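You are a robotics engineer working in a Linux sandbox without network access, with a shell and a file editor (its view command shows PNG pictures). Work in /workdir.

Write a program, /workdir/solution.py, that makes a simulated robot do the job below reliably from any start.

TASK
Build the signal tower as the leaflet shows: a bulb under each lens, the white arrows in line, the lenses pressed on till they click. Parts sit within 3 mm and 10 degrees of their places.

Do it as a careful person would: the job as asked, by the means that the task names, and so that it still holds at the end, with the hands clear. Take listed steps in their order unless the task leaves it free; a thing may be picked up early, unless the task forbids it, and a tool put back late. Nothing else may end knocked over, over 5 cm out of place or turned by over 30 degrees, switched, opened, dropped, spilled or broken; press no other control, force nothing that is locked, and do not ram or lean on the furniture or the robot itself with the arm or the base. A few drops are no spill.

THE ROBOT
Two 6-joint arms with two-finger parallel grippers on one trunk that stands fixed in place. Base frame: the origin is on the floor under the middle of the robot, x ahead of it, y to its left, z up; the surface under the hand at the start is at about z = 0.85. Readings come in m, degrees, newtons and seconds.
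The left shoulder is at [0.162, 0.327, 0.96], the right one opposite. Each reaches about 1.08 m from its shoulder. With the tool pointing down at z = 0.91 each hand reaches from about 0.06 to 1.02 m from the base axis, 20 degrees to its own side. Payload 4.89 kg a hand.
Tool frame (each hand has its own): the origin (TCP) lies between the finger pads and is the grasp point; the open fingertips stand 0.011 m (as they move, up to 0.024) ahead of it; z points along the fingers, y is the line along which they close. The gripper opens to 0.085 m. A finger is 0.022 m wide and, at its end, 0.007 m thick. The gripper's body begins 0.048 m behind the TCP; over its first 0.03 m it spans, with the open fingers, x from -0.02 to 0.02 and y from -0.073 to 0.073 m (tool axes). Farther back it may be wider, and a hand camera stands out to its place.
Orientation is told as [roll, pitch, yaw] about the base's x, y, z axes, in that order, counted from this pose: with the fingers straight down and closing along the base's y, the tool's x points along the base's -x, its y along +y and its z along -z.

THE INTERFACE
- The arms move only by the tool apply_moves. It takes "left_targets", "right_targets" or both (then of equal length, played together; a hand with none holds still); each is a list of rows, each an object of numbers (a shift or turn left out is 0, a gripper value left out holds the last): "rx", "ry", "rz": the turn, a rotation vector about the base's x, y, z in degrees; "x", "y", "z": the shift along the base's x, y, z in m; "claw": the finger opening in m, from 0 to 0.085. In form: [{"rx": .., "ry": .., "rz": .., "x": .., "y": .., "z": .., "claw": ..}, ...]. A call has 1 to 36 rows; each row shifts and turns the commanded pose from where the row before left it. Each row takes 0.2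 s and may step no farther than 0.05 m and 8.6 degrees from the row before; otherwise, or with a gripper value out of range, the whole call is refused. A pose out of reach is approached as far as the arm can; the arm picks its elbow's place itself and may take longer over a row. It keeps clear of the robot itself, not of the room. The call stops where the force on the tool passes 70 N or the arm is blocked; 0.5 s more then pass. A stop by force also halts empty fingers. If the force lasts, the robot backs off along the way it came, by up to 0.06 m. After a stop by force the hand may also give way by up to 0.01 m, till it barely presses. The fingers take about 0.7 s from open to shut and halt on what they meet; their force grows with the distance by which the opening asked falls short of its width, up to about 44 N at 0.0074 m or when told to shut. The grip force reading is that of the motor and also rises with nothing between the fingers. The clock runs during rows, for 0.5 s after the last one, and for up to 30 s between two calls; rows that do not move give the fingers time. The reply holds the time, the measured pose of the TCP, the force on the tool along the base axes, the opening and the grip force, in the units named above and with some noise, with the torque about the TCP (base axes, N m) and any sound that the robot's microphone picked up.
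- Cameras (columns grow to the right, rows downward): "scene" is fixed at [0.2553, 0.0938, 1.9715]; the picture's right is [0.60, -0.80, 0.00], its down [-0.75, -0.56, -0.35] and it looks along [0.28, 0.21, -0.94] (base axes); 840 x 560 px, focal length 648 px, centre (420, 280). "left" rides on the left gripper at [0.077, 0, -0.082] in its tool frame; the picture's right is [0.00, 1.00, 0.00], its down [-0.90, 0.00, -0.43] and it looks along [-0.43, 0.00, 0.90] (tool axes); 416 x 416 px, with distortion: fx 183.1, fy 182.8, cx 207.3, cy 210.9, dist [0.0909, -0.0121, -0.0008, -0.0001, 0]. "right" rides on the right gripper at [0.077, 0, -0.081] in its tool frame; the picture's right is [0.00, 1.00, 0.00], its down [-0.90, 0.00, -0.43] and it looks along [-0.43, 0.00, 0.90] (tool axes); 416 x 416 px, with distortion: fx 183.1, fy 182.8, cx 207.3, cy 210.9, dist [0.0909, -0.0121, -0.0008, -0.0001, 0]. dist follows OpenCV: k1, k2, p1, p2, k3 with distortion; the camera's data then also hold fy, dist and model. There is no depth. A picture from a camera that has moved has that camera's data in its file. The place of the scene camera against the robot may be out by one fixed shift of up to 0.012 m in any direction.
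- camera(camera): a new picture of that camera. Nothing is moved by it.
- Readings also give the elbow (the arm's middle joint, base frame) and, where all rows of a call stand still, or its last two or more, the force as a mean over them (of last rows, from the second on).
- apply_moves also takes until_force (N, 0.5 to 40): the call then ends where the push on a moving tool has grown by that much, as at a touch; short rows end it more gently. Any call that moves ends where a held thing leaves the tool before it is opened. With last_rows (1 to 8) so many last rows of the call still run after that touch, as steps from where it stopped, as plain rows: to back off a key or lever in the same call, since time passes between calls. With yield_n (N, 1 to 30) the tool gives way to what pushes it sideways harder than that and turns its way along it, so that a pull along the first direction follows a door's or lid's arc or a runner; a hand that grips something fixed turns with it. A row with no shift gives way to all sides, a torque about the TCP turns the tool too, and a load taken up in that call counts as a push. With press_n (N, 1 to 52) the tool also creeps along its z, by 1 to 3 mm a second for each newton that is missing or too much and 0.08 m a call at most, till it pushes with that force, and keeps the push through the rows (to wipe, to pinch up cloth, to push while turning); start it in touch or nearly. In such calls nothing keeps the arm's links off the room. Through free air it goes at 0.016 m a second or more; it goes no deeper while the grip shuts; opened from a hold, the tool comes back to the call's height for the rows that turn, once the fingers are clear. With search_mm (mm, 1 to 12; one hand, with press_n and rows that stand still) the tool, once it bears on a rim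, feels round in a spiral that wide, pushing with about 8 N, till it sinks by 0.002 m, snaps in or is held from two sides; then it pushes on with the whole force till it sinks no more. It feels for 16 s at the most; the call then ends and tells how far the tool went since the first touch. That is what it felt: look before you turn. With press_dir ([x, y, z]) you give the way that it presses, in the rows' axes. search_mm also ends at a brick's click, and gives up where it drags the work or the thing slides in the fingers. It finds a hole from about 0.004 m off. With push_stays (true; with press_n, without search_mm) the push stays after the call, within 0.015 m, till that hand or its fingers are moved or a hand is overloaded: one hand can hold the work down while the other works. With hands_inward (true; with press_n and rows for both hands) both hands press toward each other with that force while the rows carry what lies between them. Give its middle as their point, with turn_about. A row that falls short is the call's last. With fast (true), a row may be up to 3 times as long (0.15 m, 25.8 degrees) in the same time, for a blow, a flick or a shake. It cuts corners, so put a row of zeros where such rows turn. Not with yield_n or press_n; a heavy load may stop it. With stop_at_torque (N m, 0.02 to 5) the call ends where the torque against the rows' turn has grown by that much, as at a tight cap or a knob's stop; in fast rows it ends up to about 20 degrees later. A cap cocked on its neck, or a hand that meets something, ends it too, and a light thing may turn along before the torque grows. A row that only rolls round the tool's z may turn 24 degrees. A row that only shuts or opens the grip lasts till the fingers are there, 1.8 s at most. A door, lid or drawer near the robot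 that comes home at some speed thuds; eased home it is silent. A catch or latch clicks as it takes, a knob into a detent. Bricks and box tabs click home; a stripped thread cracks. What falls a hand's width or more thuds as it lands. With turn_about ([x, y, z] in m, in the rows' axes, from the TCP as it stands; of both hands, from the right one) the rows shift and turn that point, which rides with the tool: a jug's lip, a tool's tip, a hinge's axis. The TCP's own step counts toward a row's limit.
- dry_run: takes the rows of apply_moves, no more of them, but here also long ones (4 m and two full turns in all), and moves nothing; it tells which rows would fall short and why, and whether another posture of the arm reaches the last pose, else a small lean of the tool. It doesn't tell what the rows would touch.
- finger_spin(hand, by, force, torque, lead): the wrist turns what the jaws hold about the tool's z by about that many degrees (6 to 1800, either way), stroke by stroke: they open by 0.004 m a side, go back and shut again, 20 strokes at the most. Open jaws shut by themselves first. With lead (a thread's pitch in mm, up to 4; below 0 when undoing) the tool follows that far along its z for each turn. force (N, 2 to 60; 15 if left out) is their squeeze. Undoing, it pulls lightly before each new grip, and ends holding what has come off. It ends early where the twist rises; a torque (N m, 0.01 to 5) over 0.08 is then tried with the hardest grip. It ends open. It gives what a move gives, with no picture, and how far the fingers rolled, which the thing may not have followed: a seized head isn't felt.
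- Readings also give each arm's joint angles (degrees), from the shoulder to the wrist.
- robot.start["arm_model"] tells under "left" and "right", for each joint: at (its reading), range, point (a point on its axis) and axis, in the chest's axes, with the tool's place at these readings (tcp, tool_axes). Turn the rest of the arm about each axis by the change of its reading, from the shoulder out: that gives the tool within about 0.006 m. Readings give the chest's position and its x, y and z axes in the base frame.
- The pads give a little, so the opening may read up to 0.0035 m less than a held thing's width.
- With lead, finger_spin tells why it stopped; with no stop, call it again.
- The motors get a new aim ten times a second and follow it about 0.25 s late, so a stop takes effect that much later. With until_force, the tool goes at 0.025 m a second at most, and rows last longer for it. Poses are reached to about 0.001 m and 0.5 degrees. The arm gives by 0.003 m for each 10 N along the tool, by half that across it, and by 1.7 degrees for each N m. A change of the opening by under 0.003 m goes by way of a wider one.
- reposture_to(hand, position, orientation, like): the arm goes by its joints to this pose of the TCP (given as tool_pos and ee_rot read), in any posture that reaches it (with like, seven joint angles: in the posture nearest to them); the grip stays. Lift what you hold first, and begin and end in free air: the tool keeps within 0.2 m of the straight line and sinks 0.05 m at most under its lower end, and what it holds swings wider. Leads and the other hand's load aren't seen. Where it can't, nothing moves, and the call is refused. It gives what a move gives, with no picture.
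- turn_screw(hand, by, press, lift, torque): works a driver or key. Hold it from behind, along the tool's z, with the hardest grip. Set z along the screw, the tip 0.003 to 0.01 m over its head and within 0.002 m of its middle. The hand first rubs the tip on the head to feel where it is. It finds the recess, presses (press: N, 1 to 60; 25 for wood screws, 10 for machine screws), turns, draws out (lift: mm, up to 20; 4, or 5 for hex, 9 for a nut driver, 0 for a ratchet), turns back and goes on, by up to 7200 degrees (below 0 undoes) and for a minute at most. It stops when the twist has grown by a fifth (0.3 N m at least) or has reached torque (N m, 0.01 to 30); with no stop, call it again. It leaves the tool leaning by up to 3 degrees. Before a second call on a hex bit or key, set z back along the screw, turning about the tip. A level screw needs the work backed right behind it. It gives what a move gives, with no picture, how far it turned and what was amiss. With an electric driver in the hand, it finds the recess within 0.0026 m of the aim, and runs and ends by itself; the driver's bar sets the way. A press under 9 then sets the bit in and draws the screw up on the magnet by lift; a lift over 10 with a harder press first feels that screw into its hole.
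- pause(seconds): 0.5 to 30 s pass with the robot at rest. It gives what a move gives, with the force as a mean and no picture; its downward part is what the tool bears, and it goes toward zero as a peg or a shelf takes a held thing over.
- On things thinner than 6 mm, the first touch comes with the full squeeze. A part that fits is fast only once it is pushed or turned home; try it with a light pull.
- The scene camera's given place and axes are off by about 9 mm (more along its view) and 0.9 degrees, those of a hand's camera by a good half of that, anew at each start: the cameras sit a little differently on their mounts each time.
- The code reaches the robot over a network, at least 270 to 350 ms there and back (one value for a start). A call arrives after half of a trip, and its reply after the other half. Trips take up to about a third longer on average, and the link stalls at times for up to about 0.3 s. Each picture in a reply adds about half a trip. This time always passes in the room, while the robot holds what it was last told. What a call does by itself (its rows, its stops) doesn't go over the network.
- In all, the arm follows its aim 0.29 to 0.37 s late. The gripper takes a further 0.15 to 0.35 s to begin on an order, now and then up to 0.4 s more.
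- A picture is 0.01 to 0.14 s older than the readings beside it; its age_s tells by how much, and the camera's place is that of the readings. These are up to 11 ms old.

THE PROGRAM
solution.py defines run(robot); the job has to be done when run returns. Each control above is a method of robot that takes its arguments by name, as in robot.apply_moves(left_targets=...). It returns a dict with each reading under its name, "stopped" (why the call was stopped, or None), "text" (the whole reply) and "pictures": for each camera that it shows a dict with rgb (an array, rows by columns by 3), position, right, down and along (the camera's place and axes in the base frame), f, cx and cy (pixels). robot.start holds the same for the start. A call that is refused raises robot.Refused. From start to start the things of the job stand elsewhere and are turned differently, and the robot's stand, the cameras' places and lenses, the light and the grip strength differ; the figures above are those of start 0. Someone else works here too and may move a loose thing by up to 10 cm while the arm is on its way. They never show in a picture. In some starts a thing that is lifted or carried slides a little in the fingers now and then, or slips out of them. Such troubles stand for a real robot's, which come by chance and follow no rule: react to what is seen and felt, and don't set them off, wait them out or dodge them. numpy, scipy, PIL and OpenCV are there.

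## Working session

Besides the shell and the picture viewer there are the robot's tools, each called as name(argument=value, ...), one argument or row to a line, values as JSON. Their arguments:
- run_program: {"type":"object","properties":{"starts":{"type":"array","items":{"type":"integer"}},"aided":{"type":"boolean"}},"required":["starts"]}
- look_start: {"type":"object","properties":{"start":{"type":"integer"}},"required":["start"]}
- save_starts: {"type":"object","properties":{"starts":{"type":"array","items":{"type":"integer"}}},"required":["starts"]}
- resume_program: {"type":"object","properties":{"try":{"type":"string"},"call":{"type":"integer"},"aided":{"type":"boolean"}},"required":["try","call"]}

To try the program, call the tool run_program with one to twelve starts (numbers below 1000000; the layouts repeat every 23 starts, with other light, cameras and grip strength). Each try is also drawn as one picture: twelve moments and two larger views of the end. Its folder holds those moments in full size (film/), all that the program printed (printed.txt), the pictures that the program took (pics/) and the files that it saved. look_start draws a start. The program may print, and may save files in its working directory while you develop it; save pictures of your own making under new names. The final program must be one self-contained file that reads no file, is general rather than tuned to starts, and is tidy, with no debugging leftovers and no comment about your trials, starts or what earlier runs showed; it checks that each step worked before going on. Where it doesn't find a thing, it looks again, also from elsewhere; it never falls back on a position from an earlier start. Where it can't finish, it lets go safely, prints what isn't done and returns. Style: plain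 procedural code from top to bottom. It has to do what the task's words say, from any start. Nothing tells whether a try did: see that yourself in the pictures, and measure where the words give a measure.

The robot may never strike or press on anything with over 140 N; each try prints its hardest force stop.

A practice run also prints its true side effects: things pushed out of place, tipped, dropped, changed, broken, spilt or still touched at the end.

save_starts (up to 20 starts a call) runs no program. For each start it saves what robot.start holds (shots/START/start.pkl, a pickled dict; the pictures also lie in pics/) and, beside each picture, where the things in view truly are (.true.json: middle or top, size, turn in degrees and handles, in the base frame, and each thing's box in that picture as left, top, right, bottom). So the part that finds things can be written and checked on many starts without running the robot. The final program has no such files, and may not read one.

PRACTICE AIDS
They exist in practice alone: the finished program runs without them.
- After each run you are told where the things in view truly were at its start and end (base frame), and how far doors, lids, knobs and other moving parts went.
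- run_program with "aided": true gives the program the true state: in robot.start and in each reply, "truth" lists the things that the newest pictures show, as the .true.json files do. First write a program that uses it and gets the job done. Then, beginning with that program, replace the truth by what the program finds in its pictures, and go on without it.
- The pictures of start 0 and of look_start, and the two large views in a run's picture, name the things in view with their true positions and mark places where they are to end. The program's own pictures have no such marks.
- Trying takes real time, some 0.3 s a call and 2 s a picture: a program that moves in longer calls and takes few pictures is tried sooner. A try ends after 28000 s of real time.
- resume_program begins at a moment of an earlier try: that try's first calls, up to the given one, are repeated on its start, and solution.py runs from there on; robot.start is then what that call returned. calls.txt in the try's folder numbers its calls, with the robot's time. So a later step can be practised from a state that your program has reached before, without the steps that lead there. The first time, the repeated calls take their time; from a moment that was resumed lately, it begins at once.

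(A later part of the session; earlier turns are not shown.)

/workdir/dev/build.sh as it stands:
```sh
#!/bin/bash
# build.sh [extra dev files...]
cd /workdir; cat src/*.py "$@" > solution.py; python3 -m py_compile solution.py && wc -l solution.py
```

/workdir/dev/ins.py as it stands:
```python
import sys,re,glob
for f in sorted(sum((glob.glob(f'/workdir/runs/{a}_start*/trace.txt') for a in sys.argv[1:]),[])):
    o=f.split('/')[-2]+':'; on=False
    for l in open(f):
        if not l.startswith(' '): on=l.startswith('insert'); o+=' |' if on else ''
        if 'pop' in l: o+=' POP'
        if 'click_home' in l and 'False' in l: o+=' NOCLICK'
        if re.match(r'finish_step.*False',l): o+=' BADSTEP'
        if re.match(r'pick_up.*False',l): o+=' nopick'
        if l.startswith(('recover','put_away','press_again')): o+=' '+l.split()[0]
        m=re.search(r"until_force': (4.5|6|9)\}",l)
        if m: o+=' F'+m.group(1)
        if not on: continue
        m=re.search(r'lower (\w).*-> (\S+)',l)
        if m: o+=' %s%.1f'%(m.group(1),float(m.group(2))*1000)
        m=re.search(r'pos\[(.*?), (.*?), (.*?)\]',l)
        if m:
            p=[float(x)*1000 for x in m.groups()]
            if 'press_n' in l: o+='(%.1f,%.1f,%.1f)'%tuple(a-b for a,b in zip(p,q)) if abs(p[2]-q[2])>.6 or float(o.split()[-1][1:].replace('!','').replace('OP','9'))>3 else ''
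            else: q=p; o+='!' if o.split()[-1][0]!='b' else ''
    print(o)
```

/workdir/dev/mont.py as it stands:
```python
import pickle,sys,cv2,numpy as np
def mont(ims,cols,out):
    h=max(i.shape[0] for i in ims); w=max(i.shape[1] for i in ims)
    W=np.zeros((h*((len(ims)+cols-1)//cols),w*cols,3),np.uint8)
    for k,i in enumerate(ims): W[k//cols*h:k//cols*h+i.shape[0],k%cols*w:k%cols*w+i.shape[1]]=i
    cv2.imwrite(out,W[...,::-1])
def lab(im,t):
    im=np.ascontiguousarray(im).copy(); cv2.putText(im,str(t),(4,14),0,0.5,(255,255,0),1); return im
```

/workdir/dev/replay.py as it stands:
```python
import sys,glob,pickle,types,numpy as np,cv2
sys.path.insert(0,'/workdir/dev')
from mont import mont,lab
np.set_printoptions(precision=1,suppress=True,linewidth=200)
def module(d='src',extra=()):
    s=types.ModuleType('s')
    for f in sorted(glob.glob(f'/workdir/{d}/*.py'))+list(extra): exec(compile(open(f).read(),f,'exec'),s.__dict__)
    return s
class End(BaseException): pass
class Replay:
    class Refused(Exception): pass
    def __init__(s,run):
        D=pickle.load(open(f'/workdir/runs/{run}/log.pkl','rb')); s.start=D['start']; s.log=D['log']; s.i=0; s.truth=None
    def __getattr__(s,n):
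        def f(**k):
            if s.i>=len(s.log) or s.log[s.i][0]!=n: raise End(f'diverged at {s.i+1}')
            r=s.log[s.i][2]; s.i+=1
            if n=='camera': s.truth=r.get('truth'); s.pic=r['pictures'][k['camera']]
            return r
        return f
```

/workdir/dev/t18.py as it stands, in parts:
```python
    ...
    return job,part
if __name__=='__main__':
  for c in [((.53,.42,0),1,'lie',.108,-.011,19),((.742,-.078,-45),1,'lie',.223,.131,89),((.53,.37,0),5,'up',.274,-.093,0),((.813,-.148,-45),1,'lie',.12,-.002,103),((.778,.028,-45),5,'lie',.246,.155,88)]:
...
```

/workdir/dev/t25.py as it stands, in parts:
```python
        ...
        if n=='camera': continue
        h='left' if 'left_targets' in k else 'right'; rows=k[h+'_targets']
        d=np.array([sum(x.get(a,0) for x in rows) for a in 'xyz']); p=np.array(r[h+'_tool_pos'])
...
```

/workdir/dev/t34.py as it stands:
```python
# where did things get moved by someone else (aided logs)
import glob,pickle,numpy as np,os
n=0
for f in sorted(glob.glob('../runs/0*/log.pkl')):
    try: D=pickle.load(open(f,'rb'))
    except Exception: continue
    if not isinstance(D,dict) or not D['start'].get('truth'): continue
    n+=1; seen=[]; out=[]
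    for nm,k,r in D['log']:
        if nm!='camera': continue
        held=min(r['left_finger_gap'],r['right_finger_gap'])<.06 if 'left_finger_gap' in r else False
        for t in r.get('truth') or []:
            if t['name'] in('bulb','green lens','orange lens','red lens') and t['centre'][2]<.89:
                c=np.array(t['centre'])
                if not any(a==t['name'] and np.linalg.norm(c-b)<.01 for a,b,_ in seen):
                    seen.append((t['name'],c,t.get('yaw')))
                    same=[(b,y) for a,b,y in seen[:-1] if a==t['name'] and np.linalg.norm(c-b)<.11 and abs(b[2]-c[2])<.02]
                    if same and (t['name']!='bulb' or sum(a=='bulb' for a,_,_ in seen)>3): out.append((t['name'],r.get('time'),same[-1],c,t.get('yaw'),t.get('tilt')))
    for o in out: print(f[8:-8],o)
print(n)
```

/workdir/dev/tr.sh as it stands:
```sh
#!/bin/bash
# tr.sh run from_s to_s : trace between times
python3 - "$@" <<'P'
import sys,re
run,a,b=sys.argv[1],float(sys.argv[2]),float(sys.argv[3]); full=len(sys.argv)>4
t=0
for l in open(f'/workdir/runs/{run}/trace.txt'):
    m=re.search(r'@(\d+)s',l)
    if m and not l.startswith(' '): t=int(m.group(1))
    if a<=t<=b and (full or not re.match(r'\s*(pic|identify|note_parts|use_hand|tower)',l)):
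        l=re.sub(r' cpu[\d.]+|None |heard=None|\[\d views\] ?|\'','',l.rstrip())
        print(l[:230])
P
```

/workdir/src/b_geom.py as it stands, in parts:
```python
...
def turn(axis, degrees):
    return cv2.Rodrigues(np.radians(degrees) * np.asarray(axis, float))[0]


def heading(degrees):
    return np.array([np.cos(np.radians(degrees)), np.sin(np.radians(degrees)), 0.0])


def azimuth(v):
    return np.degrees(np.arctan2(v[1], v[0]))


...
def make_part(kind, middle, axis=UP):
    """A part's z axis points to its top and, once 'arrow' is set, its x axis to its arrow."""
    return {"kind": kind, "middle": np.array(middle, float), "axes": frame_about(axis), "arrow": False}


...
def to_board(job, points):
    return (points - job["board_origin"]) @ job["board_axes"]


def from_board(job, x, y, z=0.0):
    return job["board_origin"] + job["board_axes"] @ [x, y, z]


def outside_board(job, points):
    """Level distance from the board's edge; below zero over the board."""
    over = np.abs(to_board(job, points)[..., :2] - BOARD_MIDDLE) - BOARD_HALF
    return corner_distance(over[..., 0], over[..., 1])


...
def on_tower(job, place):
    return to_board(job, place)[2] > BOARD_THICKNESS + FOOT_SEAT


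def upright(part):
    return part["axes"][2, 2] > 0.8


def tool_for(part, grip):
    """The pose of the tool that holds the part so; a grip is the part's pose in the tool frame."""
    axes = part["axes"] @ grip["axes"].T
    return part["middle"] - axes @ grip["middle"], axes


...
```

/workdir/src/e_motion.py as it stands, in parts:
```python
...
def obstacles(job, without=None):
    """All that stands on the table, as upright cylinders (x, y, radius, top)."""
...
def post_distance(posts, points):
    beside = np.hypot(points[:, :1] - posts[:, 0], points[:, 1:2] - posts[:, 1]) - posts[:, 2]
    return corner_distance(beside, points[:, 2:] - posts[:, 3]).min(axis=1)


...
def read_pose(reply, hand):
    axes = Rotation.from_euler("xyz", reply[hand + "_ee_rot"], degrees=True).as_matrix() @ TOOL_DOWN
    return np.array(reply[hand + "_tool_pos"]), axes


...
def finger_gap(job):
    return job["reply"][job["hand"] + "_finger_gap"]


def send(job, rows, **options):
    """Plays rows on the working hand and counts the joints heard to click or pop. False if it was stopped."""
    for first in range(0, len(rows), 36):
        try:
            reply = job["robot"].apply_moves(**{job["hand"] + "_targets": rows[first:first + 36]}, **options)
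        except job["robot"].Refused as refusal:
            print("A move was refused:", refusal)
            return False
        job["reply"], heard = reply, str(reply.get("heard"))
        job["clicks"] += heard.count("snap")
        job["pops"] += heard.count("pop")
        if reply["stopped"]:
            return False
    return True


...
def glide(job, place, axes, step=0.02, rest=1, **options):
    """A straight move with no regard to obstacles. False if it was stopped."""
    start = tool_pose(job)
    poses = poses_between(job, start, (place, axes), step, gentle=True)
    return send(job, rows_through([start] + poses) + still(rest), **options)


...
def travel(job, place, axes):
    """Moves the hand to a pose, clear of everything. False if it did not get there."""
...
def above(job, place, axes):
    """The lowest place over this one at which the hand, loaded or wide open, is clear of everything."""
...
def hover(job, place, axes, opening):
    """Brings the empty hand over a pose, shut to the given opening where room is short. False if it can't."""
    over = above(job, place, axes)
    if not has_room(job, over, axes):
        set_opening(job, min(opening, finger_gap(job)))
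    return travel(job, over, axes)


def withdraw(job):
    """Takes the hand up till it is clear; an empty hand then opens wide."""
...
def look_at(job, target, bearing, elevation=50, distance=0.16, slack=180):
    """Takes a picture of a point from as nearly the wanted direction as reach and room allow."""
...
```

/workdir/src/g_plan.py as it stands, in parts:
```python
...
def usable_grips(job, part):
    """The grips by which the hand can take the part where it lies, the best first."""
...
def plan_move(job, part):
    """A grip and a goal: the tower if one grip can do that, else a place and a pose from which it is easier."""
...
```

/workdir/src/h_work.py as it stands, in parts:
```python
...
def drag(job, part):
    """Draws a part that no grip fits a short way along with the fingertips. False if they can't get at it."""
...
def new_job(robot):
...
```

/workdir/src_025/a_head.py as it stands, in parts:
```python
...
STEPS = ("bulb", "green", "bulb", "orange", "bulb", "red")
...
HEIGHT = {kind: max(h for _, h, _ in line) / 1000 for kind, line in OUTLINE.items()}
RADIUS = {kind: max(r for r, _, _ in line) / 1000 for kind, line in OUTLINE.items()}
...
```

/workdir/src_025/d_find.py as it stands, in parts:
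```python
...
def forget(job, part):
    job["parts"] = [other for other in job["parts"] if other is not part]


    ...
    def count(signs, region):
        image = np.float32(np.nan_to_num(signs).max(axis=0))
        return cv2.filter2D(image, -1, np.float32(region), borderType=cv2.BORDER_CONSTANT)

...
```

```bash
cd /workdir/dev && sed -i "s/    n+=1; seen/    if len(D['log'][0])!=3: continue\n    n+=1; seen/" t34.py && python3 t34.py | sed 's/array//g' | cut -c1-150
```

```text
008_start17 ('bulb', None, (([0.508, 0.258, 0.865]), 175.0), ([0.5  , 0.321, 0.865]), 176.0, 0)
008_start17 ('green lens', None, (([0.578, 0.122, 0.886]), -27.0), ([0.602, 0.17 , 0.886]), -176.0, 0)
015_start1 ('orange lens', None, (([ 0.575, -0.056,  0.874]), 156.0), ([ 0.534, -0.046,  0.874]), -110.0, 0)
015_start14 ('green lens', None, (([ 0.612, -0.145,  0.886]), 58.0), ([ 0.625, -0.081,  0.886]), 57.0, 0)
015_start16 ('bulb', None, (([0.863, 0.102, 0.865]), -22.0), ([0.775, 0.096, 0.865]), -22.0, 0)
015_start17 ('green lens', None, (([0.578, 0.122, 0.886]), -27.0), ([0.602, 0.17 , 0.886]), -176.0, 0)
015_start19 ('bulb', None, (([ 0.812, -0.03 ,  0.877]), 89.0), ([ 0.736, -0.03 ,  0.865]), 155.0, 0)
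015_start19 ('red lens', None, (([ 0.577, -0.143,  0.871]), -86.0), ([ 0.593, -0.158,  0.875]), -104.0, 90)
015_start19 ('red lens', None, (([ 0.593, -0.158,  0.875]), -104.0), ([ 0.562, -0.187,  0.875]), -135.0, 90)
015_start5 ('red lens', None, (([ 0.647, -0.018,  0.877]), 25.0), ([0.623, 0.013, 0.871]), 125.0, 0)
015_start8 ('orange lens', None, (([ 0.749, -0.059,  0.88 ]), -146.0), ([ 0.671, -0.078,  0.874]), -134.0, 0)
015_start9 ('red lens', None, (([0.725, 0.172, 0.871]), -46.0), ([0.681, 0.22 , 0.871]), -46.0, 0)
016_start12 ('bulb', None, (([0.418, 0.193, 0.865]), 146.0), ([0.502, 0.187, 0.87 ]), -89.0, 90)
016_start16 ('bulb', None, (([ 0.632, -0.164,  0.865]), 110.0), ([ 0.669, -0.081,  0.865]), 112.0, 0)
016_start22 ('bulb', None, (([0.722, 0.086, 0.877]), -79.0), ([0.679, 0.013, 0.87 ]), -31.0, 90)
016_start26 ('bulb', None, (([0.615, 0.528, 0.865]), -74.0), ([0.679, 0.475, 0.865]), -72.0, 0)
016_start37 ('orange lens', None, (([0.844, 0.116, 0.886]), -17.0), ([0.908, 0.131, 0.886]), -20.0, 0)
016_start4 ('green lens', None, (([0.485, 0.124, 0.886]), -146.0), ([0.506, 0.189, 0.886]), -148.0, 0)
016_start6 ('green lens', None, (([0.528, 0.366, 0.881]), 170.0), ([0.481, 0.342, 0.874]), 163.0, 0)
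016_start6 ('bulb', None, (([0.532, 0.57 , 0.865]), -80.0), ([0.477, 0.609, 0.858]), 91.0, 90)
016_start6 ('bulb', None, (([0.506, 0.199, 0.865]), 151.0), ([0.602, 0.23 , 0.877]), -104.0, 0)
017_start22 ('bulb', None, (([0.946, 0.109, 0.877]), -116.0), ([0.888, 0.138, 0.877]), -119.0, 0)
017_start31 ('orange lens', None, (([ 0.749, -0.059,  0.88 ]), -146.0), ([ 0.698, -0.055,  0.874]), 170.0, 0)
017_start32 ('red lens', None, (([0.725, 0.172, 0.871]), -46.0), ([0.664, 0.129, 0.871]), -47.0, 0)
017_start42 ('bulb', None, (([ 0.799, -0.253,  0.877]), -19.0), ([ 0.737, -0.189,  0.87 ]), 45.0, 90)
017_start42 ('bulb', None, (([ 0.737, -0.189,  0.87 ]), 45.0), ([ 0.693, -0.226,  0.877]), -25.0, 0)
017_start42 ('red lens', None, (([ 0.577, -0.143,  0.871]), -86.0), ([ 0.594, -0.154,  0.875]), -134.0, 90)
017_start45 ('bulb', None, (([ 0.738, -0.16 ,  0.865]), 44.0), ([ 0.638, -0.155,  0.877]), 132.0, 0)
017_start45 ('bulb', None, (([ 0.638, -0.155,  0.877]), 132.0), ([ 0.592, -0.116,  0.877]), 135.0, 0)
020_start60 ('red lens', None, (([ 0.88 , -0.218,  0.875]), -138.0), ([ 0.866, -0.226,  0.875]), -139.0, 90)
020_start60 ('red lens', None, (([ 0.866, -0.226,  0.875]), -139.0), ([ 0.844, -0.234,  0.875]), -138.0, 90)
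025_start1 ('bulb', None, (([ 0.711, -0.283,  0.865]), 176.0), ([ 0.678, -0.342,  0.865]), 176.0, 0)
025_start136 ('orange lens', None, (([0.536, 0.552, 0.886]), -30.0), ([0.56 , 0.456, 0.886]), -30.0, 0)
025_start136 ('green lens', None, (([0.632, 0.186, 0.874]), -4.0), ([0.694, 0.207, 0.874]), -137.0, 180)
025_start136 ('green lens', None, (([0.632, 0.186, 0.874]), -4.0), ([0.552, 0.208, 0.887]), -119.0, 90)
025_start5 ('bulb', None, (([ 0.845, -0.114,  0.865]), 170.0), ([ 0.915, -0.163,  0.865]), 169.0, 0)
52
```

```bash
cd /workdir/dev && cat > mc3.py <<'E'
# parts moved by 5-10 cm: can they be examined, planned, reached and carried (kinematic mock)
from replay import *
import time,re,copy
from scipy.spatial.transform import Rotation as Ro
s=module(); st=Replay('016_start16').start; s.take_view=lambda job,c:{'v':1}
L={}
for f in sorted(glob.glob('../runs/0[12]*/trace.txt')):
    t=open(f).read(); n=int(re.search(r'start(\d+)',f).group(1))%23
    m=re.search(r'note_parts.*?-> (.*)',t); c=re.findall(r'calibrate.*?True \[(.*?)\]',t)
    if not m or len(c)<2: continue
    P=re.findall(r'(\w+)\((\S+) (\S+) (\S+) t(\d+)',m.group(1))
    if len(P)==6: L[n]=(np.array(eval(c[1]))/1000,[(k,np.array([x,y,z],float)/1000,int(tl)) for k,x,y,z,tl in P])
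print(len(L),'layouts')
class Mock:
    class Refused(Exception): pass
    def __init__(m): m.start=st; m.r={k:copy.copy(v) for k,v in st.items()}; m.r['stopped']=None
    def apply_moves(m,**k):
        h='left' if 'left_targets' in k else 'right'; r=m.r=dict(m.r)
        for row in k[h+'_targets']:
            r[h+'_tool_pos']=np.array(r[h+'_tool_pos'])+[row.get(a,0) for a in 'xyz']
            r[h+'_ee_rot']=(Ro.from_rotvec([row.get('r'+a,0) for a in 'xyz'],degrees=True)*Ro.from_euler('xyz',r[h+'_ee_rot'],degrees=True)).as_euler('xyz',degrees=True)
            r[h+'_finger_gap']=row.get('claw',r[h+'_finger_gap'])
        return r
def exam(job,part):
    out=s.azimuth(part['middle']-job['arm'][job['hand']]['base'])
    return sum(bool(s.look_at(job,part['middle'],out+a,45)) for a in (45,-45))==2
def attempt(job,part,log):
    for it in range(12):
        plan=None
        for h in job['hands']:
            job['hand']=h
            for _ in range(8):
                if not exam(job,part): log.append('nolook'); break
                plan=s.plan_move(job,part)
                if plan or s.usable_grips(dict(job,hand=job['hands'][1]),part): break
                if not s.drag(job,part): break
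                log.append('drag')
            if plan: break
            log.append('other')
        if not plan: return 'stuck'
        grip,goal=plan; place,axes=s.tool_for(part,grip)
        if not s.hover(job,place,axes,grip['opening']): job['failed'].append((place,axes)); log.append('nohover'); continue
        if s.finger_gap(job)<.08: log.append('narrow')
        s.glide(job,place,axes); s.send(job,[{'claw':grip['width']}]); job['load']=dict(grip,fallen=False); s.forget(job,part); s.withdraw(job)
        p,a=s.tool_for(goal,grip)
        if not s.travel(job,s.above(job,p,a),a): return 'nocarry'
        if s.on_tower(job,goal['middle']): return 'ok'
        log.append('regrip'); job['load']=None; s.send(job,[{'claw':.085}]); part=dict(goal,arrow=goal['kind']!='bulb' and s.upright(goal)); job['parts'].append(part)
    return 'long'
if __name__=='__main__':
  out=[]
  for seed in eval(sys.argv[1]):
    rng=np.random.default_rng(seed)
    while True:
        n=list(L)[rng.integers(len(L))]; o,P=L[n]; job=s.new_job(Mock())
        job.update(board_origin=o,board_axes=s.turn(s.UP,0 if o[1]>.2 else -45))
        job['hands']=sorted(s.HANDS,key=lambda h:np.linalg.norm(job['arm'][h]['base']-o))
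        job['clutter']=[(*s.from_board(job,*q)[:2],0.025,0.975) for q in [(0.13,-0.053),(0.182,-0.106),(0.18,0),(0.232,-0.051),(0.229,0.054),(0.283,0.108)]]
        i=rng.integers(6); k,p,tl=P[i]
        if tl>30: continue
        job['done']=s.STEPS.index(k)+(2*rng.integers(3) if k=='bulb' else 0)
        job['parts']=[s.make_part(a,b) for j,(a,b,_) in enumerate(P) if j!=i and a in s.STEPS[job['done']+1:]]
        q=p+rng.uniform(.05,.1)*s.heading(rng.uniform(0,360)); ob=s.outside_board(job,q)
        if abs(ob)<s.RADIUS[k] or (ob>0)!=(s.outside_board(job,p)>0): continue
        q[2]=o[2]+s.HEIGHT[k]/2+.012*(ob<0); gap=s.post_distance(s.obstacles(job),q[None]-[0,0,.012])[0]-s.RADIUS[k]
        if gap<.01: continue
        hard=gap<.05 or min(np.linalg.norm(q-job['arm'][h]['base']) for h in s.HANDS)>.8
        if hard: break
        out.append('easy')
    part=s.make_part(k,q); part['arrow']=k!='bulb'; part['axes']=s.turn(s.UP,rng.uniform(0,360)); job['parts'].append(part)
    log=[]; t=time.time(); res=attempt(job,part,log); out.append(res)
    if res!='ok' or set(log)-{'regrip','narrow'}: print(seed,res,n,k,job['done'],q[:2]*1000,s.to_board(job,q)[:2]*1000,'gap%.0f'%(gap*1000),' '.join(log),'%.0fs'%(time.time()-t),flush=True)
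  print({r:out.count(r) for r in set(out)})
E
export OMP_NUM_THREADS=1; (timeout 560 python3 mc3.py "range(0,100)" > m1.txt 2>&1 &  timeout 560 python3 mc3.py "range(100,200)" > m2.txt 2>&1; wait); cat m1.txt m2.txt
```

```text
23 layouts
56 stuck 17 bulb 2 [804.  311.2] [173.2 -58.5] gap11 other other 14s
58 stuck 19 orange 3 [1073.3 -130.3] [170.6 196.2] gap93 other other 10s
{'easy': 193, 'ok': 98, 'stuck': 2}
23 layouts
107 stuck 19 orange 3 [1066.5  -68.2] [121.9 235.3] gap132 other other 9s
111 stuck 15 bulb 4 [808.3 323.9] [177.7 -44.8] gap12 other other 11s
127 stuck 16 orange 3 [1100.2 -100.5] [168.6 236.5] gap122 other other 9s
148 stuck 16 orange 3 [1088.5 -104.5] [163.1 225.4] gap118 other other 11s
{'ok': 96, 'stuck': 4, 'easy': 221}
```

```bash
cd /workdir && for r in 0 1 13 18 21; do echo == $r; grep -A9 "0.0180 0.0140" runs/025_start$r/trace.txt | grep -v "^ *pic" | cut -c1-200; done; dev/build.sh dev/trace.py; rm -rf src_026; cp -r src src_026
```

```text
== 0
lower red(535.0 369.8 1038.0 t0 a-180*) 0.0180 0.0140 -> 0.0135  @540s cpu0.0
finish_step  -> False  @554s cpu1.1
  identify red [3 views] [0.529, 0.371, 1.038] 0.0260 -> red(546.8 362.5 1037.4 t33 a45 s0.59)  ERR[-1.2, 0.5, 0.4] t34 a171 @554s cpu1.0
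recover  -> None  @590s cpu1.5
  finish_step  -> False  @568s cpu1.2
== 1
lower green(745.6 -74.2 960.4 t0 a136*) 0.0180 0.0140 -> 0.0140  @152s cpu0.0
finish_step  -> False  @168s cpu1.4
  identify green [3 views] [0.742, -0.079, 0.96] 0.0260 -> green(752.8 -56.4 957.8 t41 a66 s0.69)  ERR[-0.2, -0.4, -1.2] t42 a136 @168s cpu1.1
recover  -> None  @204s cpu6.0
  finish_step  -> False  @183s cpu1.4
== 13
lower orange(583.0 425.5 1001.8 t0 a-179*) 0.0180 0.0140 -> 0.0137  @307s cpu0.0
finish_step  -> False  @322s cpu1.3
  identify orange [3 views] [0.58, 0.422, 1.002] 0.0260 -> orange(584.8 426.8 1005.4 t10 a38 s0.66)  ERR[-0.2, 1.8, 0.4] t11 a-176 @322s cpu1.1
recover  -> None  @358s cpu4.3
  finish_step  -> False  @337s cpu1.4
== 18
lower orange(581.1 411.2 1001.5 t0 a-180*) 0.0180 0.0140 -> 0.0131  @283s cpu0.0
finish_step  -> False  @299s cpu1.5
  identify orange [3 views] [0.579, 0.419, 1.002] 0.0260 -> None  @299s cpu1.3
recover  -> None  @332s cpu2.5
  finish_step  -> False  @313s cpu0.9
== 21
lower green(538.0 369.1 962.0 t0 a-179*) 0.0180 0.0140 -> 0.0139  @164s cpu0.0
finish_step  -> False  @178s cpu1.4
  identify green [3 views] [0.529, 0.371, 0.962] 0.0260 -> green(546.7 363.3 961.6 t28 a44 s0.59)  ERR[-1.3, 0.3, 0.6] t30 a164 @178s cpu1.1
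recover  -> None  @214s cpu3.9
  finish_step  -> False  @193s cpu1.4
1680 solution.py
```

run_program(
  starts=[5,200,201,202,203,204,205,206,207,208,209,210],
)

```text
start 5: the program ran to its end; ended at 502 s after 186 calls; force stops 0; side effects: none; picture: runs/026_start5/film.png
truly, at the start (base frame, m): bulb middle [0.845, -0.114, 0.865], turned 170.0 degrees; bulb middle [0.725, 0.07, 0.865], turned -86.0 degrees; bulb middle [0.646, -0.124, 0.877], turned -77.0 degrees; green lens middle [0.566, -0.325, 0.874], turned 180.0 degrees; orange lens middle [0.786, 0.137, 0.874], turned 30.0 degrees; red lens middle [0.647, -0.018, 0.877], turned 25.0 degrees; black cylinder middle [0.796, -0.207, 0.909], turned -24.0 degrees; tower foot middle [0.742, -0.078, 0.903], turned -135.0 degrees; black cylinder middle [0.796, -0.281, 0.909], turned 13.0 degrees; grey kit board middle [0.739, -0.074, 0.86], turned -135.0 degrees
truly, at the end (base frame, m): bulb middle [0.743, -0.078, 0.952], turned 179.0 degrees; bulb middle [0.742, -0.077, 0.992], turned -77.0 degrees; bulb middle [0.743, -0.078, 1.032], turned -72.0 degrees; green lens middle [0.743, -0.078, 0.961], turned -134.0 degrees; orange lens middle [0.743, -0.078, 1.001], turned -135.0 degrees; red lens middle [0.743, -0.078, 1.038], turned -134.0 degrees
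truly, parts that move: emergency stop button slides from 0 (shut) to 5 (open) mm: 0 at the start, 0 to 0 on the way, 0 at the end
The tower is built.
heard [(70, 'snap'), (122, 'snap'), (183, 'snap')]

start 200: the program ran to its end; ended at 607 s after 214 calls; force stops 0; side effects: none; picture: runs/026_start200/film.png
truly, at the start (base frame, m): bulb middle [0.906, -0.174, 0.865], turned -33.0 degrees; bulb middle [0.632, -0.164, 0.865], turned 110.0 degrees; bulb middle [0.863, 0.102, 0.865], turned -22.0 degrees; green lens middle [0.774, -0.261, 0.886], turned -42.0 degrees; orange lens middle [1.023, -0.081, 0.88], turned -160.0 degrees; red lens middle [0.691, -0.29, 0.883], turned -39.0 degrees
truly, at the end (base frame, m): bulb middle [0.814, -0.148, 1.032], turned 118.0 degrees; bulb middle [0.814, -0.148, 0.952], turned -13.0 degrees; green lens middle [0.813, -0.148, 0.961], turned -135.0 degrees; orange lens middle [0.813, -0.148, 1.001], turned -135.0 degrees; red lens middle [0.813, -0.148, 1.038], turned -134.0 degrees
truly, parts that move: emergency stop button slides from 0 (shut) to 5 (open) mm: 0 at the start, 0 to 0 on the way, 0 at the end; loose back film margin turns from -100 (shut) to 100 (open) degrees: -0 at the start, -0 to -0 on the way, -0 at the end
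The tower is built.
heard [(70, 'snap'), (159, 'snap'), (211, 'snap')]

start 201: the program ran to its end; ended at 542 s after 207 calls; force stops 0; side effects: none; picture: runs/026_start201/film.png
truly, at the start (base frame, m): bulb middle [0.628, 0.462, 0.877], turned -89.0 degrees; bulb middle [0.759, 0.387, 0.865], turned 63.0 degrees; bulb middle [0.508, 0.258, 0.865], turned 175.0 degrees; green lens middle [0.578, 0.122, 0.886], turned -27.0 degrees; orange lens middle [0.515, 0.616, 0.874], turned -38.0 degrees; red lens middle [0.701, 0.479, 0.883], turned -17.0 degrees; tower foot middle [0.63, 0.37, 0.903], turned -90.0 degrees; grey kit board middle [0.625, 0.37, 0.86], turned -90.0 degrees
truly, at the end (base frame, m): green lens middle [0.63, 0.37, 0.961], turned -90.0 degrees; orange lens middle [0.63, 0.37, 1.001], turned -92.0 degrees; red lens middle [0.63, 0.37, 1.038], turned -90.0 degrees
truly, parts that move: emergency stop button slides from 0 (shut) to 5 (open) mm: 0 at the start, 0 to 0 on the way, 0 at the end; loose front film margin turns from -100 (shut) to 100 (open) degrees: 0.1 at the start, 0.1 to 0.1 on the way, 0.1 at the end
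The tower is built.
heard [(75, 'snap'), (126, 'snap'), (204, 'snap')]

start 202: the program ran to its end; ended at 548 s after 210 calls; force stops 0; side effects: none; picture: runs/026_start202/film.png
truly, at the start (base frame, m): bulb middle [0.701, 0.561, 0.865], turned -146.0 degrees; bulb middle [0.433, 0.632, 0.865], turned 20.0 degrees; bulb middle [0.687, 0.474, 0.865], turned 152.0 degrees; green lens middle [0.623, 0.298, 0.886], turned 145.0 degrees; orange lens middle [0.466, 0.501, 0.874], turned -134.0 degrees; red lens middle [0.511, 0.313, 0.883], turned -91.0 degrees; tower foot middle [0.58, 0.42, 0.903], turned -90.0 degrees; grey kit board middle [0.575, 0.42, 0.86], turned -90.0 degrees; black cylinder middle [0.71, 0.367, 0.909], turned 21.0 degrees
truly, at the end (base frame, m): green lens middle [0.58, 0.42, 0.961], turned -89.0 degrees; orange lens middle [0.58, 0.42, 1.001], turned -90.0 degrees; red lens middle [0.58, 0.42, 1.038], turned -90.0 degrees; tower foot middle [0.58, 0.42, 0.903], turned -90.0 degrees; grey kit board middle [0.575, 0.42, 0.86], turned -90.0 degrees
The tower is built.
heard [(73, 'snap'), (145, 'snap'), (207, 'snap')]

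start 203: the program ran to its end; ended at 751 s after 276 calls; force stops 0; side effects: none; picture: runs/026_start203/film.png
truly, at the start (base frame, m): bulb middle [0.72, -0.1, 0.865], turned 154.0 degrees; bulb middle [0.812, -0.03, 0.877], turned 89.0 degrees; bulb middle [0.799, -0.253, 0.877], turned -19.0 degrees; green lens middle [0.612, -0.375, 0.874], turned 61.0 degrees; orange lens middle [1.0, -0.103, 0.874], turned 101.0 degrees; red lens middle [0.577, -0.143, 0.871], turned -86.0 degrees
truly, at the end (base frame, m): bulb middle [0.813, -0.149, 1.032], turned 163.0 degrees; bulb middle [0.813, -0.148, 0.952], turned 97.0 degrees; green lens middle [0.813, -0.148, 0.961], turned -135.0 degrees; orange lens middle [0.813, -0.148, 1.001], turned -135.0 degrees; red lens middle [0.813, -0.148, 1.038], turned -135.0 degrees
truly, parts that move: emergency stop button slides from 0 (shut) to 5 (open) mm: 0 at the start, 0 to 0 on the way, 0 at the end
The orange slipped from the fingers.
The tower is built.
heard [(76, 'snap'), (112, 'thud'), (188, 'snap'), (273, 'snap')]

start 204: the program ran to its end; ended at 514 s after 192 calls; force stops 0; side effects: none; picture: runs/026_start204/film.png
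truly, at the start (base frame, m): bulb middle [0.955, -0.054, 0.865], turned 23.0 degrees; bulb middle [0.731, 0.045, 0.865], turned -166.0 degrees; bulb middle [0.705, -0.262, 0.877], turned -87.0 degrees; green lens middle [0.659, -0.389, 0.874], turned 73.0 degrees; orange lens middle [0.677, -0.051, 0.874], turned -97.0 degrees; red lens middle [0.545, -0.358, 0.871], turned 116.0 degrees; black cylinder middle [0.796, -0.278, 0.909], turned -24.0 degrees; tower foot middle [0.742, -0.148, 0.903], turned -135.0 degrees; black cylinder middle [0.796, -0.351, 0.909], turned 13.0 degrees; grey kit board middle [0.739, -0.145, 0.86], turned -135.0 degrees
truly, at the end (base frame, m): bulb middle [0.742, -0.148, 0.952], turned 31.0 degrees; bulb middle [0.742, -0.148, 0.992], turned -157.0 degrees; bulb middle [0.743, -0.149, 1.032], turned -79.0 degrees; green lens middle [0.743, -0.148, 0.961], turned -135.0 degrees; orange lens middle [0.743, -0.148, 1.001], turned -137.0 degrees; red lens middle [0.743, -0.148, 1.038], turned -135.0 degrees
truly, parts that move: emergency stop button slides from 0 (shut) to 5 (open) mm: 0 at the start, 0 to 0 on the way, 0 at the end
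The tower is built.
heard [(76, 'snap'), (127, 'snap'), (143, 'pop'), (157, 'snap'), (189, 'snap')]

start 205: the program ran to its end; ended at 492 s after 187 calls; force stops 0; side effects: none; picture: runs/026_start205/film.png
truly, at the start (base frame, m): bulb middle [0.395, 0.408, 0.865], turned 10.0 degrees; bulb middle [0.396, 0.549, 0.865], turned 40.0 degrees; bulb middle [0.519, 0.643, 0.865], turned 46.0 degrees; green lens middle [0.632, 0.186, 0.874], turned -4.0 degrees; orange lens middle [0.536, 0.552, 0.886], turned -30.0 degrees; red lens middle [0.476, 0.122, 0.883], turned 18.0 degrees; tower foot middle [0.53, 0.37, 0.903], turned -90.0 degrees; grey kit board middle [0.525, 0.37, 0.86], turned -90.0 degrees; black cylinder middle [0.66, 0.317, 0.909], turned 21.0 degrees; black cylinder middle [0.712, 0.264, 0.909], turned 58.0 degrees; black cylinder middle [0.71, 0.37, 0.909], turned -16.0 degrees
truly, at the end (base frame, m): green lens middle [0.53, 0.37, 0.961], turned -89.0 degrees; orange lens middle [0.53, 0.37, 1.001], turned -90.0 degrees; red lens middle [0.53, 0.37, 1.038], turned -88.0 degrees; tower foot middle [0.53, 0.37, 0.903], turned -90.0 degrees; grey kit board middle [0.525, 0.37, 0.86], turned -90.0 degrees
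truly, parts that move: emergency stop button slides from 0 (shut) to 5 (open) mm: 0 at the start, 0 to 0 on the way, 0 at the end; loose back film margin turns from -100 (shut) to 100 (open) degrees: -0 at the start, -0 to -0 on the way, -0 at the end; loose front film margin turns from -100 (shut) to 100 (open) degrees: 0.1 at the start, 0.1 to 0.1 on the way, 0.1 at the end
The tower is built.
heard [(75, 'snap'), (126, 'snap'), (184, 'snap')]

start 206: the program ran to its end; ended at 597 s after 219 calls; force stops 0; side effects: none; picture: runs/026_start206/film.png
truly, at the start (base frame, m): bulb middle [0.722, 0.086, 0.877], turned -79.0 degrees; bulb middle [0.738, -0.16, 0.865], turned 44.0 degrees; bulb middle [0.946, 0.109, 0.877], turned -116.0 degrees; green lens middle [0.587, -0.013, 0.881], turned 112.0 degrees; orange lens middle [0.788, 0.195, 0.874], turned -135.0 degrees; red lens middle [0.541, -0.095, 0.883], turned -38.0 degrees
truly, at the end (base frame, m): bulb middle [0.743, -0.006, 0.992], turned 52.0 degrees; bulb middle [0.743, -0.007, 1.032], turned -108.0 degrees; green lens middle [0.743, -0.007, 0.961], turned -135.0 degrees; orange lens middle [0.743, -0.007, 1.001], turned -135.0 degrees; red lens middle [0.743, -0.007, 1.038], turned -134.0 degrees
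truly, parts that move: emergency stop button slides from 0 (shut) to 5 (open) mm: 0 at the start, 0 to 0 on the way, 0 at the end; loose front film margin turns from -100 (shut) to 100 (open) degrees: 0.1 at the start, 0.1 to 0.1 on the way, 0.1 at the end; loose back film margin turns from -100 (shut) to 100 (open) degrees: -0 at the start, -0 to -0 on the way, -0 at the end
The tower is built.
heard [(97, 'snap'), (165, 'snap'), (216, 'snap')]

start 207: the program ran to its end; ended at 495 s after 184 calls; force stops 0; side effects: none; picture: runs/026_start207/film.png
truly, at the start (base frame, m): bulb middle [0.43, 0.395, 0.865], turned -52.0 degrees; bulb middle [0.631, 0.448, 0.865], turned -59.0 degrees; bulb middle [0.404, 0.235, 0.865], turned -93.0 degrees; green lens middle [0.505, 0.177, 0.886], turned 5.0 degrees; orange lens middle [0.455, 0.651, 0.874], turned -111.0 degrees; red lens middle [0.636, 0.181, 0.871], turned -173.0 degrees; emergency stop button middle [0.538, 0.936, 0.995], slid to 0.0 (shut 0.0, open 0.005); wooden dowel middle [0.573, 0.94, 0.899], turned -55.0 degrees; tower foot middle [0.53, 0.37, 0.903], turned -90.0 degrees
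truly, at the end (base frame, m): green lens middle [0.53, 0.37, 0.961], turned -90.0 degrees; orange lens middle [0.53, 0.37, 1.001], turned -90.0 degrees; red lens middle [0.53, 0.37, 1.038], turned -90.0 degrees; tower foot middle [0.53, 0.37, 0.903], turned -90.0 degrees; grey kit board middle [0.525, 0.37, 0.86], turned -90.0 degrees
truly, parts that move: emergency stop button slides from 0 (shut) to 5 (open) mm: 0 at the start, 0 to 0 on the way, 0 at the end; loose front film margin turns from -100 (shut) to 100 (open) degrees: 0.1 at the start, 0.1 to 0.1 on the way, 0.1 at the end
The tower is built.
heard [(79, 'snap'), (130, 'snap'), (181, 'snap')]

start 208: the program ran to its end; ended at 748 s after 280 calls; force stops 0; side effects: none; picture: runs/026_start208/film.png
truly, at the start (base frame, m): bulb middle [0.798, 0.115, 0.865], turned -12.0 degrees; bulb middle [0.714, 0.096, 0.865], turned 29.0 degrees; bulb middle [0.711, -0.283, 0.865], turned 176.0 degrees; green lens middle [0.675, 0.03, 0.874], turned -147.0 degrees; orange lens middle [0.575, -0.056, 0.874], turned 156.0 degrees; red lens middle [0.831, -0.128, 0.877], turned -48.0 degrees; black cylinder middle [0.796, -0.207, 0.909], turned -24.0 degrees; black cylinder middle [0.796, -0.281, 0.909], turned 13.0 degrees; tower foot middle [0.742, -0.078, 0.903], turned -135.0 degrees; grey kit board middle [0.739, -0.074, 0.86], turned -135.0 degrees; black cylinder middle [0.87, -0.205, 0.909], turned -61.0 degrees
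truly, at the end (base frame, m): bulb middle [0.742, -0.077, 0.952], turned -35.0 degrees; bulb middle [0.742, -0.077, 0.992], turned 38.0 degrees; bulb middle [0.743, -0.078, 1.032], turned -176.0 degrees; green lens middle [0.742, -0.078, 0.961], turned -135.0 degrees; orange lens middle [0.742, -0.078, 1.001], turned -134.0 degrees; red lens middle [0.742, -0.078, 1.038], turned -135.0 degrees
truly, parts that move: emergency stop button slides from 0 (shut) to 5 (open) mm: 0 at the start, 0 to 0 on the way, 0 at the end
The tower is built.
heard [(144, 'snap'), (197, 'snap'), (277, 'snap')]

start 209: the program ran to its end; ended at 747 s after 273 calls; force stops 0; side effects: none; picture: runs/026_start209/film.png
truly, at the start (base frame, m): bulb middle [0.408, 0.502, 0.858], turned 93.0 degrees; bulb middle [0.615, 0.622, 0.865], turned -38.0 degrees; bulb middle [0.643, 0.455, 0.865], turned -106.0 degrees; green lens middle [0.529, 0.171, 0.886], turned 82.0 degrees; orange lens middle [0.568, 0.323, 0.886], turned -170.0 degrees; red lens middle [0.411, 0.303, 0.871], turned -10.0 degrees; tower foot middle [0.53, 0.42, 0.903], turned -90.0 degrees; grey kit board middle [0.525, 0.42, 0.86], turned -90.0 degrees; black cylinder middle [0.66, 0.367, 0.909], turned 21.0 degrees; black cylinder middle [0.71, 0.42, 0.909], turned -16.0 degrees; black cylinder middle [0.711, 0.314, 0.909], turned 58.0 degrees
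truly, at the end (base frame, m): green lens middle [0.53, 0.42, 0.961], turned -90.0 degrees; orange lens middle [0.53, 0.42, 1.001], turned -88.0 degrees; red lens middle [0.53, 0.42, 1.038], turned -89.0 degrees; tower foot middle [0.53, 0.42, 0.903], turned -90.0 degrees; grey kit board middle [0.525, 0.42, 0.86], turned -90.0 degrees
truly, parts that move: emergency stop button slides from 0 (shut) to 5 (open) mm: 0 at the start, 0 to 0 on the way, 0 at the end
The green slipped from the fingers.
The tower is built.
heard [(126, 'snap'), (177, 'snap'), (270, 'snap')]

start 210: the program ran to its end; ended at 628 s after 233 calls; force stops 0; side effects: none; picture: runs/026_start210/film.png
truly, at the start (base frame, m): bulb middle [0.589, 0.651, 0.858], turned -8.0 degrees; bulb middle [0.408, 0.31, 0.865], turned -85.0 degrees; bulb middle [0.615, 0.528, 0.865], turned -74.0 degrees; green lens middle [0.627, 0.446, 0.88], turned 87.0 degrees; orange lens middle [0.485, 0.236, 0.886], turned 142.0 degrees; red lens middle [0.381, 0.505, 0.871], turned -11.0 degrees; tower foot middle [0.53, 0.37, 0.903], turned -90.0 degrees; grey kit board middle [0.525, 0.37, 0.86], turned -90.0 degrees; black cylinder middle [0.66, 0.317, 0.909], turned 21.0 degrees; black cylinder middle [0.712, 0.264, 0.909], turned 58.0 degrees
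truly, at the end (base frame, m): green lens middle [0.53, 0.37, 0.961], turned -89.0 degrees; orange lens middle [0.53, 0.37, 1.001], turned -89.0 degrees; red lens middle [0.53, 0.37, 1.038], turned -90.0 degrees; tower foot middle [0.53, 0.37, 0.903], turned -90.0 degrees; grey kit board middle [0.525, 0.37, 0.86], turned -90.0 degrees
truly, parts that move: emergency stop button slides from 0 (shut) to 5 (open) mm: 0 at the start, 0 to 0 on the way, 0 at the end; loose back film margin turns from -100 (shut) to 100 (open) degrees: -0 at the start, -0 to -0 on the way, -0 at the end; loose front film margin turns from -100 (shut) to 100 (open) degrees: 0.1 at the start, 0.1 to 0.1 on the way, 0.1 at the end
The tower is built.
heard [(93, 'snap'), (145, 'snap'), (230, 'snap')]
```

```bash
cd /workdir; dev/tr.sh 026_start208 44 420 | head -48; echo; dev/tr.sh 026_start5 44 170 | head; cd dev; python3 ins.py 026 | tail -15 | cut -c1-220
```

```text
survey [0.71, -0.075, 0.862] 135 -> True  @46s
  calibrate -> True [742.177, -78.093, 851.124][-0.502, 2.327, -7.919, -13.323, 3.95, 10.243][0.263, -0.845, -1.236] @28s
  calibrate [10 views] -> True [742.397, -78.366, 850.068][-0.064, 3.651, -7.554, -8.541, 2.782, 11.089][0.139, -0.85, -0.708] @46s
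examine bulb(797.7 114.3 864.4 t0 a37 s0.79) -> bulb(797.7 114.1 863.6 t0 a37 s0.84) @61s
plan_move bulb(797.7 114.1 863.6 t0 a37 s0.84) -> [grip(0.8 0.0 23.2 lean7.5 spin-135 w0.041 c31) bulb(742.4 -78.4 952.1 t0 a46*)]  @61s
insert bulb(742.4 -78.4 952.1 t0 a46*) -> True  @100s
  measure_load view -> grip(0.9 0.0 23.0 lean7.6 spin-135 w0.041 c31)bulb(742.5 -79.1 976.3 t0 a46) @83s
  lower bulb(742.4 -78.4 952.1 t0 a46*) 0.0130 -> 0.0042  @91s
    #35 {until_force: 2} touch pos[0.7401, -0.0768, 0.9799] F[0.2, -0.9, 0.2] gap0.0154 
  #36 {press_n: 6, yield_n: 1}  pos[0.7401, -0.0768, 0.9742] F[-0.6, 0.2, 5.3] gap0.0154 
finish_step  -> True  @112s
examine green(674.5 29.1 874.8 t0 a38 s0.74) -> green(674.4 29.1 873.9 t0 a123* s0.82) @122s
plan_move green(674.4 29.1 873.9 t0 a123* s0.82) -> [grip(0.0 0.0 9.0 lean-0.0 spin-0 w0.075 c0) green(742.4 -78.4 961.0 t0 a136*)]  @122s
insert green(742.4 -78.4 961.0 t0 a136*) -> False  @195s
  measure_load view -> grip(0.2 -0.2 8.3 lean-1.0 spin-0 w0.075 c0)green(741.9 -79.3 985.2 t1 a135) @147s
  lower green(742.4 -78.4 961.0 t0 a136*) 0.0120 0.0043 -> 0.0064  @153s
    #58 {until_force: 2} touch pos[0.743, -0.0768, 0.9764] F[0.1, -0.6, 0.6] gap0.0496 
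  measure_load view -> grip(0.3 0.1 8.2 lean-0.9 spin-0 w0.075 c0)green(742.5 -78.4 985.2 t0 a136) @157s
  lower green(740.8 -76.8 961.0 t0 a136*) 0.0120 0.0043 -> 0.0070  @164s
    #63 {until_force: 2} touch pos[0.7416, -0.0763, 0.9769] F[0.7, -2.1, -0.2] gap0.0496 
  measure_load view -> grip(0.1 -0.3 8.3 lean-1.0 spin-0 w0.075 c0)green(741.5 -78.6 984.9 t0 a135) @167s
  lower green(744.0 -79.9 961.0 t0 a136*) 0.0120 0.0043 -> 0.0071  @173s
    #68 {until_force: 2} touch pos[0.7447, -0.0791, 0.9772] F[-0.4, 0.7, -0.7] gap0.0496 
  measure_load view -> grip(0.1 -0.2 8.6 lean-0.9 spin-0 w0.075 c0)green(741.7 -78.0 985.0 t0 a136) @177s
  lower green(739.2 -75.3 961.0 t0 a136*) 0.0120 0.0043 -> 0.0081  @183s
    #73 {until_force: 2} touch pos[0.7401, -0.0741, 0.9784] F[0.3, -0.1, 0.4] gap0.0496 
  measure_load view -> grip(0.2 -0.1 8.2 lean-0.9 spin-0 w0.075 c0)green(742.5 -78.0 985.3 t0 a136) @187s
  lower green(745.6 -81.4 961.0 t0 a136*) 0.0120 0.0043 -> 0.0083  @193s
    #78 {until_force: 2} touch pos[0.7455, -0.0806, 0.9783] F[-0.2, 0.9, 0.8] gap0.0496 
put_away green(674.4 29.1 873.9 t1 a123* s0.82) ->  @213s
  set_down green(651.8 -185.6 886.0 t0 a136) -> True  @213s
    measure_load view -> grip(0.3 -0.0 8.1 lean-0.8 spin-0 w0.075 c0)green(651.2 -185.6 946.0 t0 a136) @199s
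    lower green(651.8 -185.6 886.0 t0 a136) 0.0060 -> 0.0009  @207s
      #83 {until_force: 2} touch pos[0.6522, -0.1845, 0.8957] F[-0.1, -0.6, 0.4] gap0.0496 
recover  ->  @281s
  finish_step  -> False  @225s
  calibrate -> True [742.353, -78.448, 850.989][-0.901, 5.3, -7.976, -4.323, 5.534, 9.956][0.125, -0.903, -0.421] @248s
  finish_step  -> True  @261s
examine green(651.5 -184.0 887.8 t3 a37 s0.73) -> green(652.3 -185.2 887.2 t1 a136* s0.81) @299s
plan_move green(652.3 -185.2 887.2 t1 a136* s0.81) -> [grip(0.0 0.0 9.0 lean-0.0 spin-0 w0.075 c1) green(742.4 -78.4 961.9 t0 a136*)]  @299s
insert green(742.4 -78.4 961.9 t0 a136*) -> True  @332s
  measure_load view -> grip(-0.6 -0.4 9.7 lean-0.9 spin-0 w0.075 c1)green(742.5 -78.2 985.8 t1 a136) @322s
  lower green(742.4 -78.4 961.9 t0 a136*) 0.0120 0.0043 -> 0.0029  @329s
finish_step  -> True  @363s
  click_home green(742.4 -79.1 963.4 t1 a37 s0.68) -> True  @363s
    #144 {until_force: 3.5} touch pos[0.7417, -0.0774, 1.0096] F[-0.6, 0.4, 0.5] gap0.0082 heard=snap
examine bulb(713.6 96.0 865.3 t0 a37 s0.81) -> bulb(714.2 95.2 864.9 t0 a37 s0.87) @372s
plan_move bulb(714.2 95.2 864.9 t0 a37 s0.87) -> [grip(0.0 0.0 23.2 lean-0.0 spin-105 w0.041 c0) bulb(742.4 -78.4 993.0 t0 a46*)]  @372s

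survey [0.73, -0.07, 0.862] 135 -> True  @44s
  calibrate -> True [741.468, -77.389, 850.186][4.321, -4.432, -0.384, -6.413, -6.144, -5.195][-0.593, -0.323, -0.551] @27s
  calibrate [10 views] -> True [741.775, -77.681, 849.934][3.63, -2.48, -0.38, -1.209, -4.11, -3.782][-0.628, -0.404, -0.364] @44s
examine bulb(843.9 -113.6 863.5 t0 a37 s0.79) -> bulb(844.4 -113.3 863.5 t0 a37 s0.84) @60s
plan_move bulb(844.4 -113.3 863.5 t0 a37 s0.84) -> [grip(0.0 0.0 23.2 lean-0.0 spin-90 w0.041 c0) bulb(741.8 -77.7 951.9 t0 a46*)]  @60s
insert bulb(741.8 -77.7 951.9 t0 a46*) -> True  @101s
  measure_load view -> grip(-0.1 0.0 21.4 lean0.1 spin-90 w0.041 c0)bulb(741.5 -77.6 978.2 t0 a46) @85s
  lower bulb(741.8 -77.7 951.9 t0 a46*) 0.0130 -> 0.0057  @92s
    #35 {until_force: 2} touch pos[0.7425, -0.0774, 0.9794] F[-0.3, 0.6, 0.1] gap0.016 
  #36 {press_n: 6, yield_n: 1}  pos[0.7422, -0.077, 0.9729] F[-0.2, -0.5, 5.4] gap0.016 
026_start200: | b5.2(-0.3,-0.1,-5.9) | g3.9 nopick | b5.3(0.0,-0.2,-5.9) | o3.8 | b5.9(-0.4,0.1,-5.9) | r4.8 F4.5
026_start201: | b-1.5 | g3.3 | b-0.8 | o3.7 | b5.4(-0.2,0.0,-5.8) | r3.1
026_start202: | b-1.6 | g3.8 nopick | b0.9(-0.1,0.0,-2.6) | o2.8 | b5.7(-0.1,0.0,-6.0) | r4.3
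026_start203: | b4.8(0.8,-0.2,-6.4) | g4.3 | b5.6(-0.7,0.1,-6.6) recover | o4.1 | b5.5(0.0,0.2,-5.6) | r4.3
026_start204: | b3.6(-0.5,1.1,-5.9) | g4.5! | b5.5(0.5,0.3,-6.4) | o4.3 | b2.9 POP!(0.3,0.2,-3.4) press_again | r3.4
026_start205: | b4.4(-0.1,-1.2,-7.2) | g4.2 | b1.0(0.1,0.4,-2.9) | o4.8 | b3.4(-0.3,0.1,-3.9) | r3.6
026_start206: nopick | b5.2(-0.4,0.1,-4.8) | g3.4 | b5.2(-0.1,0.1,-5.8) | o3.8 | b1.2 | r4.8
026_start207: | b4.7(0.2,0.0,-5.7) | g3.5 | b5.1(0.9,-0.2,-6.8) | o3.3! | b5.6(0.0,-0.5,-5.7) | r3.6
026_start208: | b4.2(0.0,0.0,-5.7) | g6.4! g7.0! g7.1! g8.1! g8.3! put_away recover | g2.9 | b-0.4 | o2.8 | b5.8(0.1,0.1,-6.0) | r4.5
026_start209: | b5.9(-0.4,0.2,-6.3) |! recover | g6.1! g7.3! g2.5 | b5.3(0.4,-0.3,-6.0) | o3.9 | b7.6(-0.3,0.2,-6.0) | r4.7!
026_start210: | b3.9(0.6,-0.2,-6.1) | g3.6 | b2.2(0.4,0.2,-6.1) | o3.1 | b-2.0 | r4.4
026_start5: | b5.7(-0.3,0.4,-6.5) | g3.5! | b4.9(-0.3,-0.3,-5.8) | o3.9 | b-1.0 | r4.0
```

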